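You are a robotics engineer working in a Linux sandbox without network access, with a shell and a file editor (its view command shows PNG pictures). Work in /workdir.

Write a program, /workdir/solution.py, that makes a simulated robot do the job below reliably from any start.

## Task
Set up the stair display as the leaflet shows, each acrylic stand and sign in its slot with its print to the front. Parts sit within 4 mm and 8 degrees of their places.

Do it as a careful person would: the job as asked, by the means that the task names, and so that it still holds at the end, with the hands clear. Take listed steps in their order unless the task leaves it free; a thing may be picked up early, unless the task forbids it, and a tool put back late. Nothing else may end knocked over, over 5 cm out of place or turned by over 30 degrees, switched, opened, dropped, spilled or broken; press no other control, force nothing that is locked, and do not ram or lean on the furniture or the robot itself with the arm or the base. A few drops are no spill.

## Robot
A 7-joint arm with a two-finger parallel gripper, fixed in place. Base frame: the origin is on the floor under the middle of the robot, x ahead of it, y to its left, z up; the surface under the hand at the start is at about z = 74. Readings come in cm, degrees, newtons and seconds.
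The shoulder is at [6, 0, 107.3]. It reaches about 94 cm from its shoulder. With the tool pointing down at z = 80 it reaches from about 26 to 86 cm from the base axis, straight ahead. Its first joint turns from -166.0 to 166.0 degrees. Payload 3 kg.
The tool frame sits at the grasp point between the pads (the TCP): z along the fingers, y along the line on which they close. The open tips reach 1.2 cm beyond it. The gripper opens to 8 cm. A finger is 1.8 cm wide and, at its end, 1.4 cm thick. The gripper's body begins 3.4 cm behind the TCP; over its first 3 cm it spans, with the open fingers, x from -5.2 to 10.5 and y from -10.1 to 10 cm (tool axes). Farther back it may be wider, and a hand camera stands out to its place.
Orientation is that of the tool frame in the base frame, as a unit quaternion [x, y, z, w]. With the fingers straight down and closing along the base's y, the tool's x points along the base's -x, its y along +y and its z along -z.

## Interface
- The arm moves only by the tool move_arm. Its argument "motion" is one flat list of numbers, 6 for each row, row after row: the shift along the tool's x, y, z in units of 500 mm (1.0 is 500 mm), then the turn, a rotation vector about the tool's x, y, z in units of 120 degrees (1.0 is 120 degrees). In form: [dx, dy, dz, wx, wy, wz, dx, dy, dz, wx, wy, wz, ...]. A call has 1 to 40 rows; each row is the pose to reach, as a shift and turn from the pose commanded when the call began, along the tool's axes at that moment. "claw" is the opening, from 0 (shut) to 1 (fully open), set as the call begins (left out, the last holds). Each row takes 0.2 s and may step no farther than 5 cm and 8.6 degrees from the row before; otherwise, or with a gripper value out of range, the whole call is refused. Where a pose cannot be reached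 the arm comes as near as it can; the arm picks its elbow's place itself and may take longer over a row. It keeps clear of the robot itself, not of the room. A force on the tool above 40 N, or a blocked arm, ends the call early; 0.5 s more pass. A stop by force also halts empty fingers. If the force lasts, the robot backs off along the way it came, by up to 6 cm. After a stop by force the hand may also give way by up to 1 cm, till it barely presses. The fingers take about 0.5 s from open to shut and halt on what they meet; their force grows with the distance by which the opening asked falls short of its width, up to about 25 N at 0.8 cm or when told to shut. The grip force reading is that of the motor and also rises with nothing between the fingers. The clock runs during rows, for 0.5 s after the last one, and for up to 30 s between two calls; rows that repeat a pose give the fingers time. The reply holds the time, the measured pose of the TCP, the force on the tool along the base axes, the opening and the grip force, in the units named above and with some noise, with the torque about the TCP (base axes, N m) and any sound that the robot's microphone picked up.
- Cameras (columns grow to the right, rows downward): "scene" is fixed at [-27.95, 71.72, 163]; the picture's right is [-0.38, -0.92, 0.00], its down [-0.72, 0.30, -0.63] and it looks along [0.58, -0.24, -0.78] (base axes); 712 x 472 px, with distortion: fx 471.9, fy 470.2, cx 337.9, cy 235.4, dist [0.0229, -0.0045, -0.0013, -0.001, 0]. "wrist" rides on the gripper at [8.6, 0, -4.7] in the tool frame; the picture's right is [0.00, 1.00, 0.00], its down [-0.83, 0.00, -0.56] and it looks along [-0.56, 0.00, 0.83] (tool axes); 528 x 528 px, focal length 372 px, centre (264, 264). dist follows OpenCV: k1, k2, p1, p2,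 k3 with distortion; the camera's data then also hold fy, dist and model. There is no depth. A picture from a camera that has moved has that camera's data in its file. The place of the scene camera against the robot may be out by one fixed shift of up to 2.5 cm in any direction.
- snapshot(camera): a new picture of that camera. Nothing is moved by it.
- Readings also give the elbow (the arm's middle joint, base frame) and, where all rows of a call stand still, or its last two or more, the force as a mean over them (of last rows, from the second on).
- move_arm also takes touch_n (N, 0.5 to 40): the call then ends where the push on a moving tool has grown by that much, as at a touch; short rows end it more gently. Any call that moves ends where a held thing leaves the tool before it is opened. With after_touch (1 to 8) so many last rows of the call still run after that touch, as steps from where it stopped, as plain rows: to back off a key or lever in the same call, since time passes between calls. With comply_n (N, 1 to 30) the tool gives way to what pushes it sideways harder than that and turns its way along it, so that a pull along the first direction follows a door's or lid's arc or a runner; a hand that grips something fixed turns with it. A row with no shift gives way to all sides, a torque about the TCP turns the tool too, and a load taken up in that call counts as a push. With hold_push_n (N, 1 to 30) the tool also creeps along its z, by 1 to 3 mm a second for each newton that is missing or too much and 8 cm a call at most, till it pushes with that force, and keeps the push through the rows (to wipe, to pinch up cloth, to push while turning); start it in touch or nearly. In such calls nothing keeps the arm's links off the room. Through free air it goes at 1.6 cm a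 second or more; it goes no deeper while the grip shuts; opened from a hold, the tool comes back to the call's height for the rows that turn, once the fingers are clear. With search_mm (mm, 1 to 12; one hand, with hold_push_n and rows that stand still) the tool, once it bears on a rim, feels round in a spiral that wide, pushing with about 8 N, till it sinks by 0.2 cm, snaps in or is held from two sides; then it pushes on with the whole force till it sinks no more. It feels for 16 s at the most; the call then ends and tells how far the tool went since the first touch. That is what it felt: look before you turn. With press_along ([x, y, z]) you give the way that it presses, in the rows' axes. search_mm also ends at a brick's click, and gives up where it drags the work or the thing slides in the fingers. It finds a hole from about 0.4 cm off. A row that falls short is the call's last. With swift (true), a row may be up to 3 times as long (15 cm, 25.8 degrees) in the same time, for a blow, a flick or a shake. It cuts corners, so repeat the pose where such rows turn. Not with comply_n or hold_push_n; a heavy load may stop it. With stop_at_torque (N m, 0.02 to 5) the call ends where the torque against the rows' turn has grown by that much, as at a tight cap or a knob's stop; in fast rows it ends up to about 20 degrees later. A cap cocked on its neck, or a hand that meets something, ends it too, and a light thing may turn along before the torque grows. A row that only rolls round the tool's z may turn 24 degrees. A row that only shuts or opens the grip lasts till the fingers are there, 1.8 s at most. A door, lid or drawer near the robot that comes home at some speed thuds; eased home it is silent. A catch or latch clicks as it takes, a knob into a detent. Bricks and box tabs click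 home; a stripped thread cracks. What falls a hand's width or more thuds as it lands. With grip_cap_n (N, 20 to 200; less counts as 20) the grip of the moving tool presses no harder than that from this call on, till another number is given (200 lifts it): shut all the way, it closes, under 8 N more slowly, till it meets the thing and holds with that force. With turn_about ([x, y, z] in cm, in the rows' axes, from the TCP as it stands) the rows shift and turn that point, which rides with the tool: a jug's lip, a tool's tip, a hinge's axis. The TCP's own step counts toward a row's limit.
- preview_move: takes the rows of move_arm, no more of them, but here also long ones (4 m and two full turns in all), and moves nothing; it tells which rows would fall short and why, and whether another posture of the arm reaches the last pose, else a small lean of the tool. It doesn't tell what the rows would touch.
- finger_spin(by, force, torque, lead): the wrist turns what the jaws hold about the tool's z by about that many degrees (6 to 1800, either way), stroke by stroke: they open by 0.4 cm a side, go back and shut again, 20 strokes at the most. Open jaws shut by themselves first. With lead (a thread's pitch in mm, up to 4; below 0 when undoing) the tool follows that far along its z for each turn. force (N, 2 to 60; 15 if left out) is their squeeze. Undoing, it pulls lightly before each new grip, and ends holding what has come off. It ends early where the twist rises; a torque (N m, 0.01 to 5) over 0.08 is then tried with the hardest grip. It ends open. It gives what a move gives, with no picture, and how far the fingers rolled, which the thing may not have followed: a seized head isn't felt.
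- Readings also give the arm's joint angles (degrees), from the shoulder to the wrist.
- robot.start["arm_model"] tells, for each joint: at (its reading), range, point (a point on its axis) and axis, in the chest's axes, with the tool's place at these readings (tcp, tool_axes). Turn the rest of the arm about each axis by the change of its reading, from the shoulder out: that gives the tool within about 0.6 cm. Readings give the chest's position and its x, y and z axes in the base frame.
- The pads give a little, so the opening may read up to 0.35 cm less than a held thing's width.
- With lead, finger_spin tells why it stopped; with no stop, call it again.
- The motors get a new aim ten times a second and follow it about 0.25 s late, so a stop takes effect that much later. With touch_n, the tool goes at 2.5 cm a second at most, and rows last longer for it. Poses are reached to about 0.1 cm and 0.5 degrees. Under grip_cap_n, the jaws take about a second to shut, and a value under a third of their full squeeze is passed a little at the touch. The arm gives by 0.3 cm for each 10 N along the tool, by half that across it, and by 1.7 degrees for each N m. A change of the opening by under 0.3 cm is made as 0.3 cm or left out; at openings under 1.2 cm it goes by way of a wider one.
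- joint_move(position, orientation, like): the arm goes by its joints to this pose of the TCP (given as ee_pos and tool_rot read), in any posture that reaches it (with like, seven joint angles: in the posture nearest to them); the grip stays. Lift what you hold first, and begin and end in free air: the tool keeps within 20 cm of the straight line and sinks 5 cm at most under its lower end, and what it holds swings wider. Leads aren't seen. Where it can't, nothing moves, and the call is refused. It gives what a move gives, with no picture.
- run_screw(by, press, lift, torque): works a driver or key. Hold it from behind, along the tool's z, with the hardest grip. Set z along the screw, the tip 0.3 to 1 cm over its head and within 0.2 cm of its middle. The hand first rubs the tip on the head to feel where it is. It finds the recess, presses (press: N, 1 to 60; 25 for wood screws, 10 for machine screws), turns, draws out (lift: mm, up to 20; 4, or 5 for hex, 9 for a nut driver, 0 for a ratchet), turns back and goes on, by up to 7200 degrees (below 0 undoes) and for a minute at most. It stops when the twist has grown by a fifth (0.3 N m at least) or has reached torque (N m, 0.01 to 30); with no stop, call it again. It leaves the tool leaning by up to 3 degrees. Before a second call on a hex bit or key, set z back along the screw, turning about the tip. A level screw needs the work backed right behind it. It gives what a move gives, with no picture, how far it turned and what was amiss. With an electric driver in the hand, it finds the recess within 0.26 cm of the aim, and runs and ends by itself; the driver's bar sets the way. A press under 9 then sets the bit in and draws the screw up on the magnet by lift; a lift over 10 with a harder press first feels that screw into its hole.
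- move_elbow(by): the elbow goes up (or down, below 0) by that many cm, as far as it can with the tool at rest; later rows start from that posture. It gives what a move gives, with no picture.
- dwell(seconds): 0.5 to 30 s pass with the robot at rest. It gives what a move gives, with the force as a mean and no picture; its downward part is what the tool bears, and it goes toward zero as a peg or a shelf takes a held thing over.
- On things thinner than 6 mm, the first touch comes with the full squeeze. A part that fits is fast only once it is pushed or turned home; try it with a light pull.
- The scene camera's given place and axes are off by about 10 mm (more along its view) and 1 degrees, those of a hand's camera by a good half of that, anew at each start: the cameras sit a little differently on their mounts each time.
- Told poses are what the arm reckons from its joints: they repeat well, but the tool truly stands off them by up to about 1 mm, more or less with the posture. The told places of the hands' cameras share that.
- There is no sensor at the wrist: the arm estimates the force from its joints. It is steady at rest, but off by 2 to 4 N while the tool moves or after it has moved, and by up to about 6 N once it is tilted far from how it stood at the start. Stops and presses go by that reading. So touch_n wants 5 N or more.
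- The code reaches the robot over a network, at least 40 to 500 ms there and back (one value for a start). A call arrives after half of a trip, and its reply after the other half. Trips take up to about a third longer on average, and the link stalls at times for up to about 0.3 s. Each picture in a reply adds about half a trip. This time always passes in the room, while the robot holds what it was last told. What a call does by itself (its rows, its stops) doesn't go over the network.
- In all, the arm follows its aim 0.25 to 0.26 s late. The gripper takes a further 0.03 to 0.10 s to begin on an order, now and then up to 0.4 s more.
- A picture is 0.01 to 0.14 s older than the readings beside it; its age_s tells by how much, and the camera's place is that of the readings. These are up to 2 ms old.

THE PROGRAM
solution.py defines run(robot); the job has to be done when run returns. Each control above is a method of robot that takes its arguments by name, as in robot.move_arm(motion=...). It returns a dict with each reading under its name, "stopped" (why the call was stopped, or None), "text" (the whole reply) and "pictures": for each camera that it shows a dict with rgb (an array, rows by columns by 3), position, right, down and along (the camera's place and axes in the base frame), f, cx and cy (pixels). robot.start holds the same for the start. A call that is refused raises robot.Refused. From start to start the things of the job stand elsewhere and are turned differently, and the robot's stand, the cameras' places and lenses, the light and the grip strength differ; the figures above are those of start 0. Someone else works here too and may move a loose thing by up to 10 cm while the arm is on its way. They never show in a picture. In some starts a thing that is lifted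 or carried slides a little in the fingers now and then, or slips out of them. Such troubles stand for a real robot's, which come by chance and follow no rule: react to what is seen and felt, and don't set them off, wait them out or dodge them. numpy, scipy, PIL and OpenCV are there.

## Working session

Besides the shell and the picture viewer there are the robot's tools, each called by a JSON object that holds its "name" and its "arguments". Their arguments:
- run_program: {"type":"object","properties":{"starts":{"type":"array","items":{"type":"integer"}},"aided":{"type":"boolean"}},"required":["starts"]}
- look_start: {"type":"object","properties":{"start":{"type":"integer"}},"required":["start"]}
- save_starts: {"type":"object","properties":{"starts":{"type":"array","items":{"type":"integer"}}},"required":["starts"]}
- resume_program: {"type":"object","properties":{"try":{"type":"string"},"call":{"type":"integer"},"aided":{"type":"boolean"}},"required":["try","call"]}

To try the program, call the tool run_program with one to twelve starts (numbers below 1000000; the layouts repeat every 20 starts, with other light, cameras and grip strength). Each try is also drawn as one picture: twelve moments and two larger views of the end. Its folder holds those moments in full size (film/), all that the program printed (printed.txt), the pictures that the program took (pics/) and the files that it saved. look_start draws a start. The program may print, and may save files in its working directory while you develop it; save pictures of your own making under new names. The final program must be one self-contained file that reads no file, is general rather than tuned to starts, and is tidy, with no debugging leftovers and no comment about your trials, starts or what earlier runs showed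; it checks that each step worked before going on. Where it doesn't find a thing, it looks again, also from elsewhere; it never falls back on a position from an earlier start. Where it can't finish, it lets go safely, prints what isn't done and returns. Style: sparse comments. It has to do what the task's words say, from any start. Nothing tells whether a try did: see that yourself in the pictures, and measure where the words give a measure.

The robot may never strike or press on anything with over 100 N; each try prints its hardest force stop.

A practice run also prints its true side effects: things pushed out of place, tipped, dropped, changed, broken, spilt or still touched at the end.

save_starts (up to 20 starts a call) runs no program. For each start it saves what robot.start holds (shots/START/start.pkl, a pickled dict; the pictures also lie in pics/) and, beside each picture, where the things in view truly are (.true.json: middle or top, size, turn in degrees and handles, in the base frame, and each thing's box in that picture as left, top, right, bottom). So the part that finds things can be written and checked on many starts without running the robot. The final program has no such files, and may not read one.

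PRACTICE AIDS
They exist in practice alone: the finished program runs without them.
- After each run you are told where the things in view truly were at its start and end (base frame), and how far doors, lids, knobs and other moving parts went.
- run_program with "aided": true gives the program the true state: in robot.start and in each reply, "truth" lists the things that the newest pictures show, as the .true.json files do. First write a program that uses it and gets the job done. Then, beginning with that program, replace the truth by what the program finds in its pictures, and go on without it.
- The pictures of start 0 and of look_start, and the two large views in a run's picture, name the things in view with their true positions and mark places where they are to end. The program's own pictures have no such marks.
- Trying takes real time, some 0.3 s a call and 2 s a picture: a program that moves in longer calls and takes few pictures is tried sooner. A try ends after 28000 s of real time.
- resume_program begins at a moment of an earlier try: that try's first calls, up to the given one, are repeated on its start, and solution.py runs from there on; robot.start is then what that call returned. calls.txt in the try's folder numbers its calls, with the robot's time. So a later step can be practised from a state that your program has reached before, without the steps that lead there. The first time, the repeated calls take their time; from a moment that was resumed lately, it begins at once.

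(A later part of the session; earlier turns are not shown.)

View /workdir/v/p1016.png

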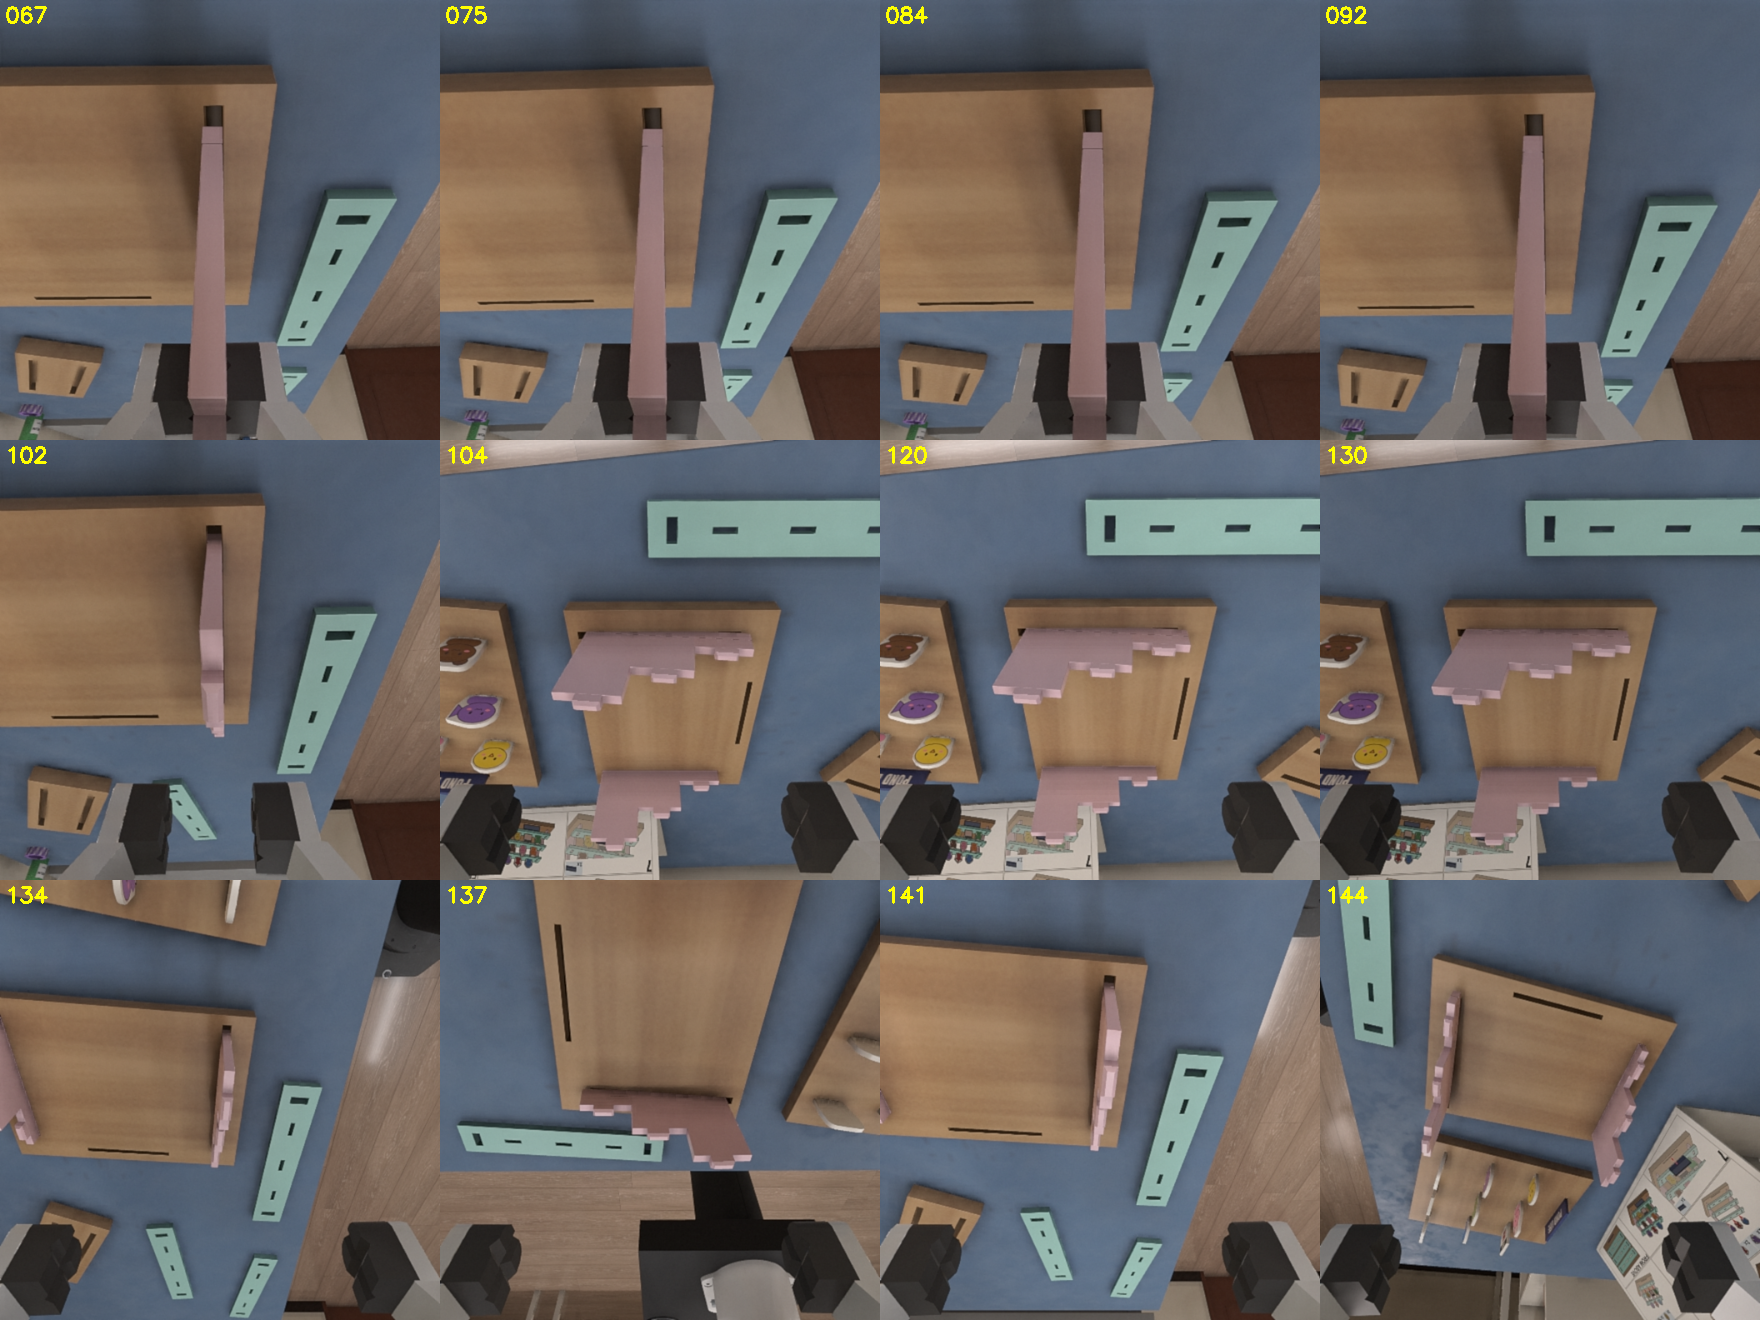

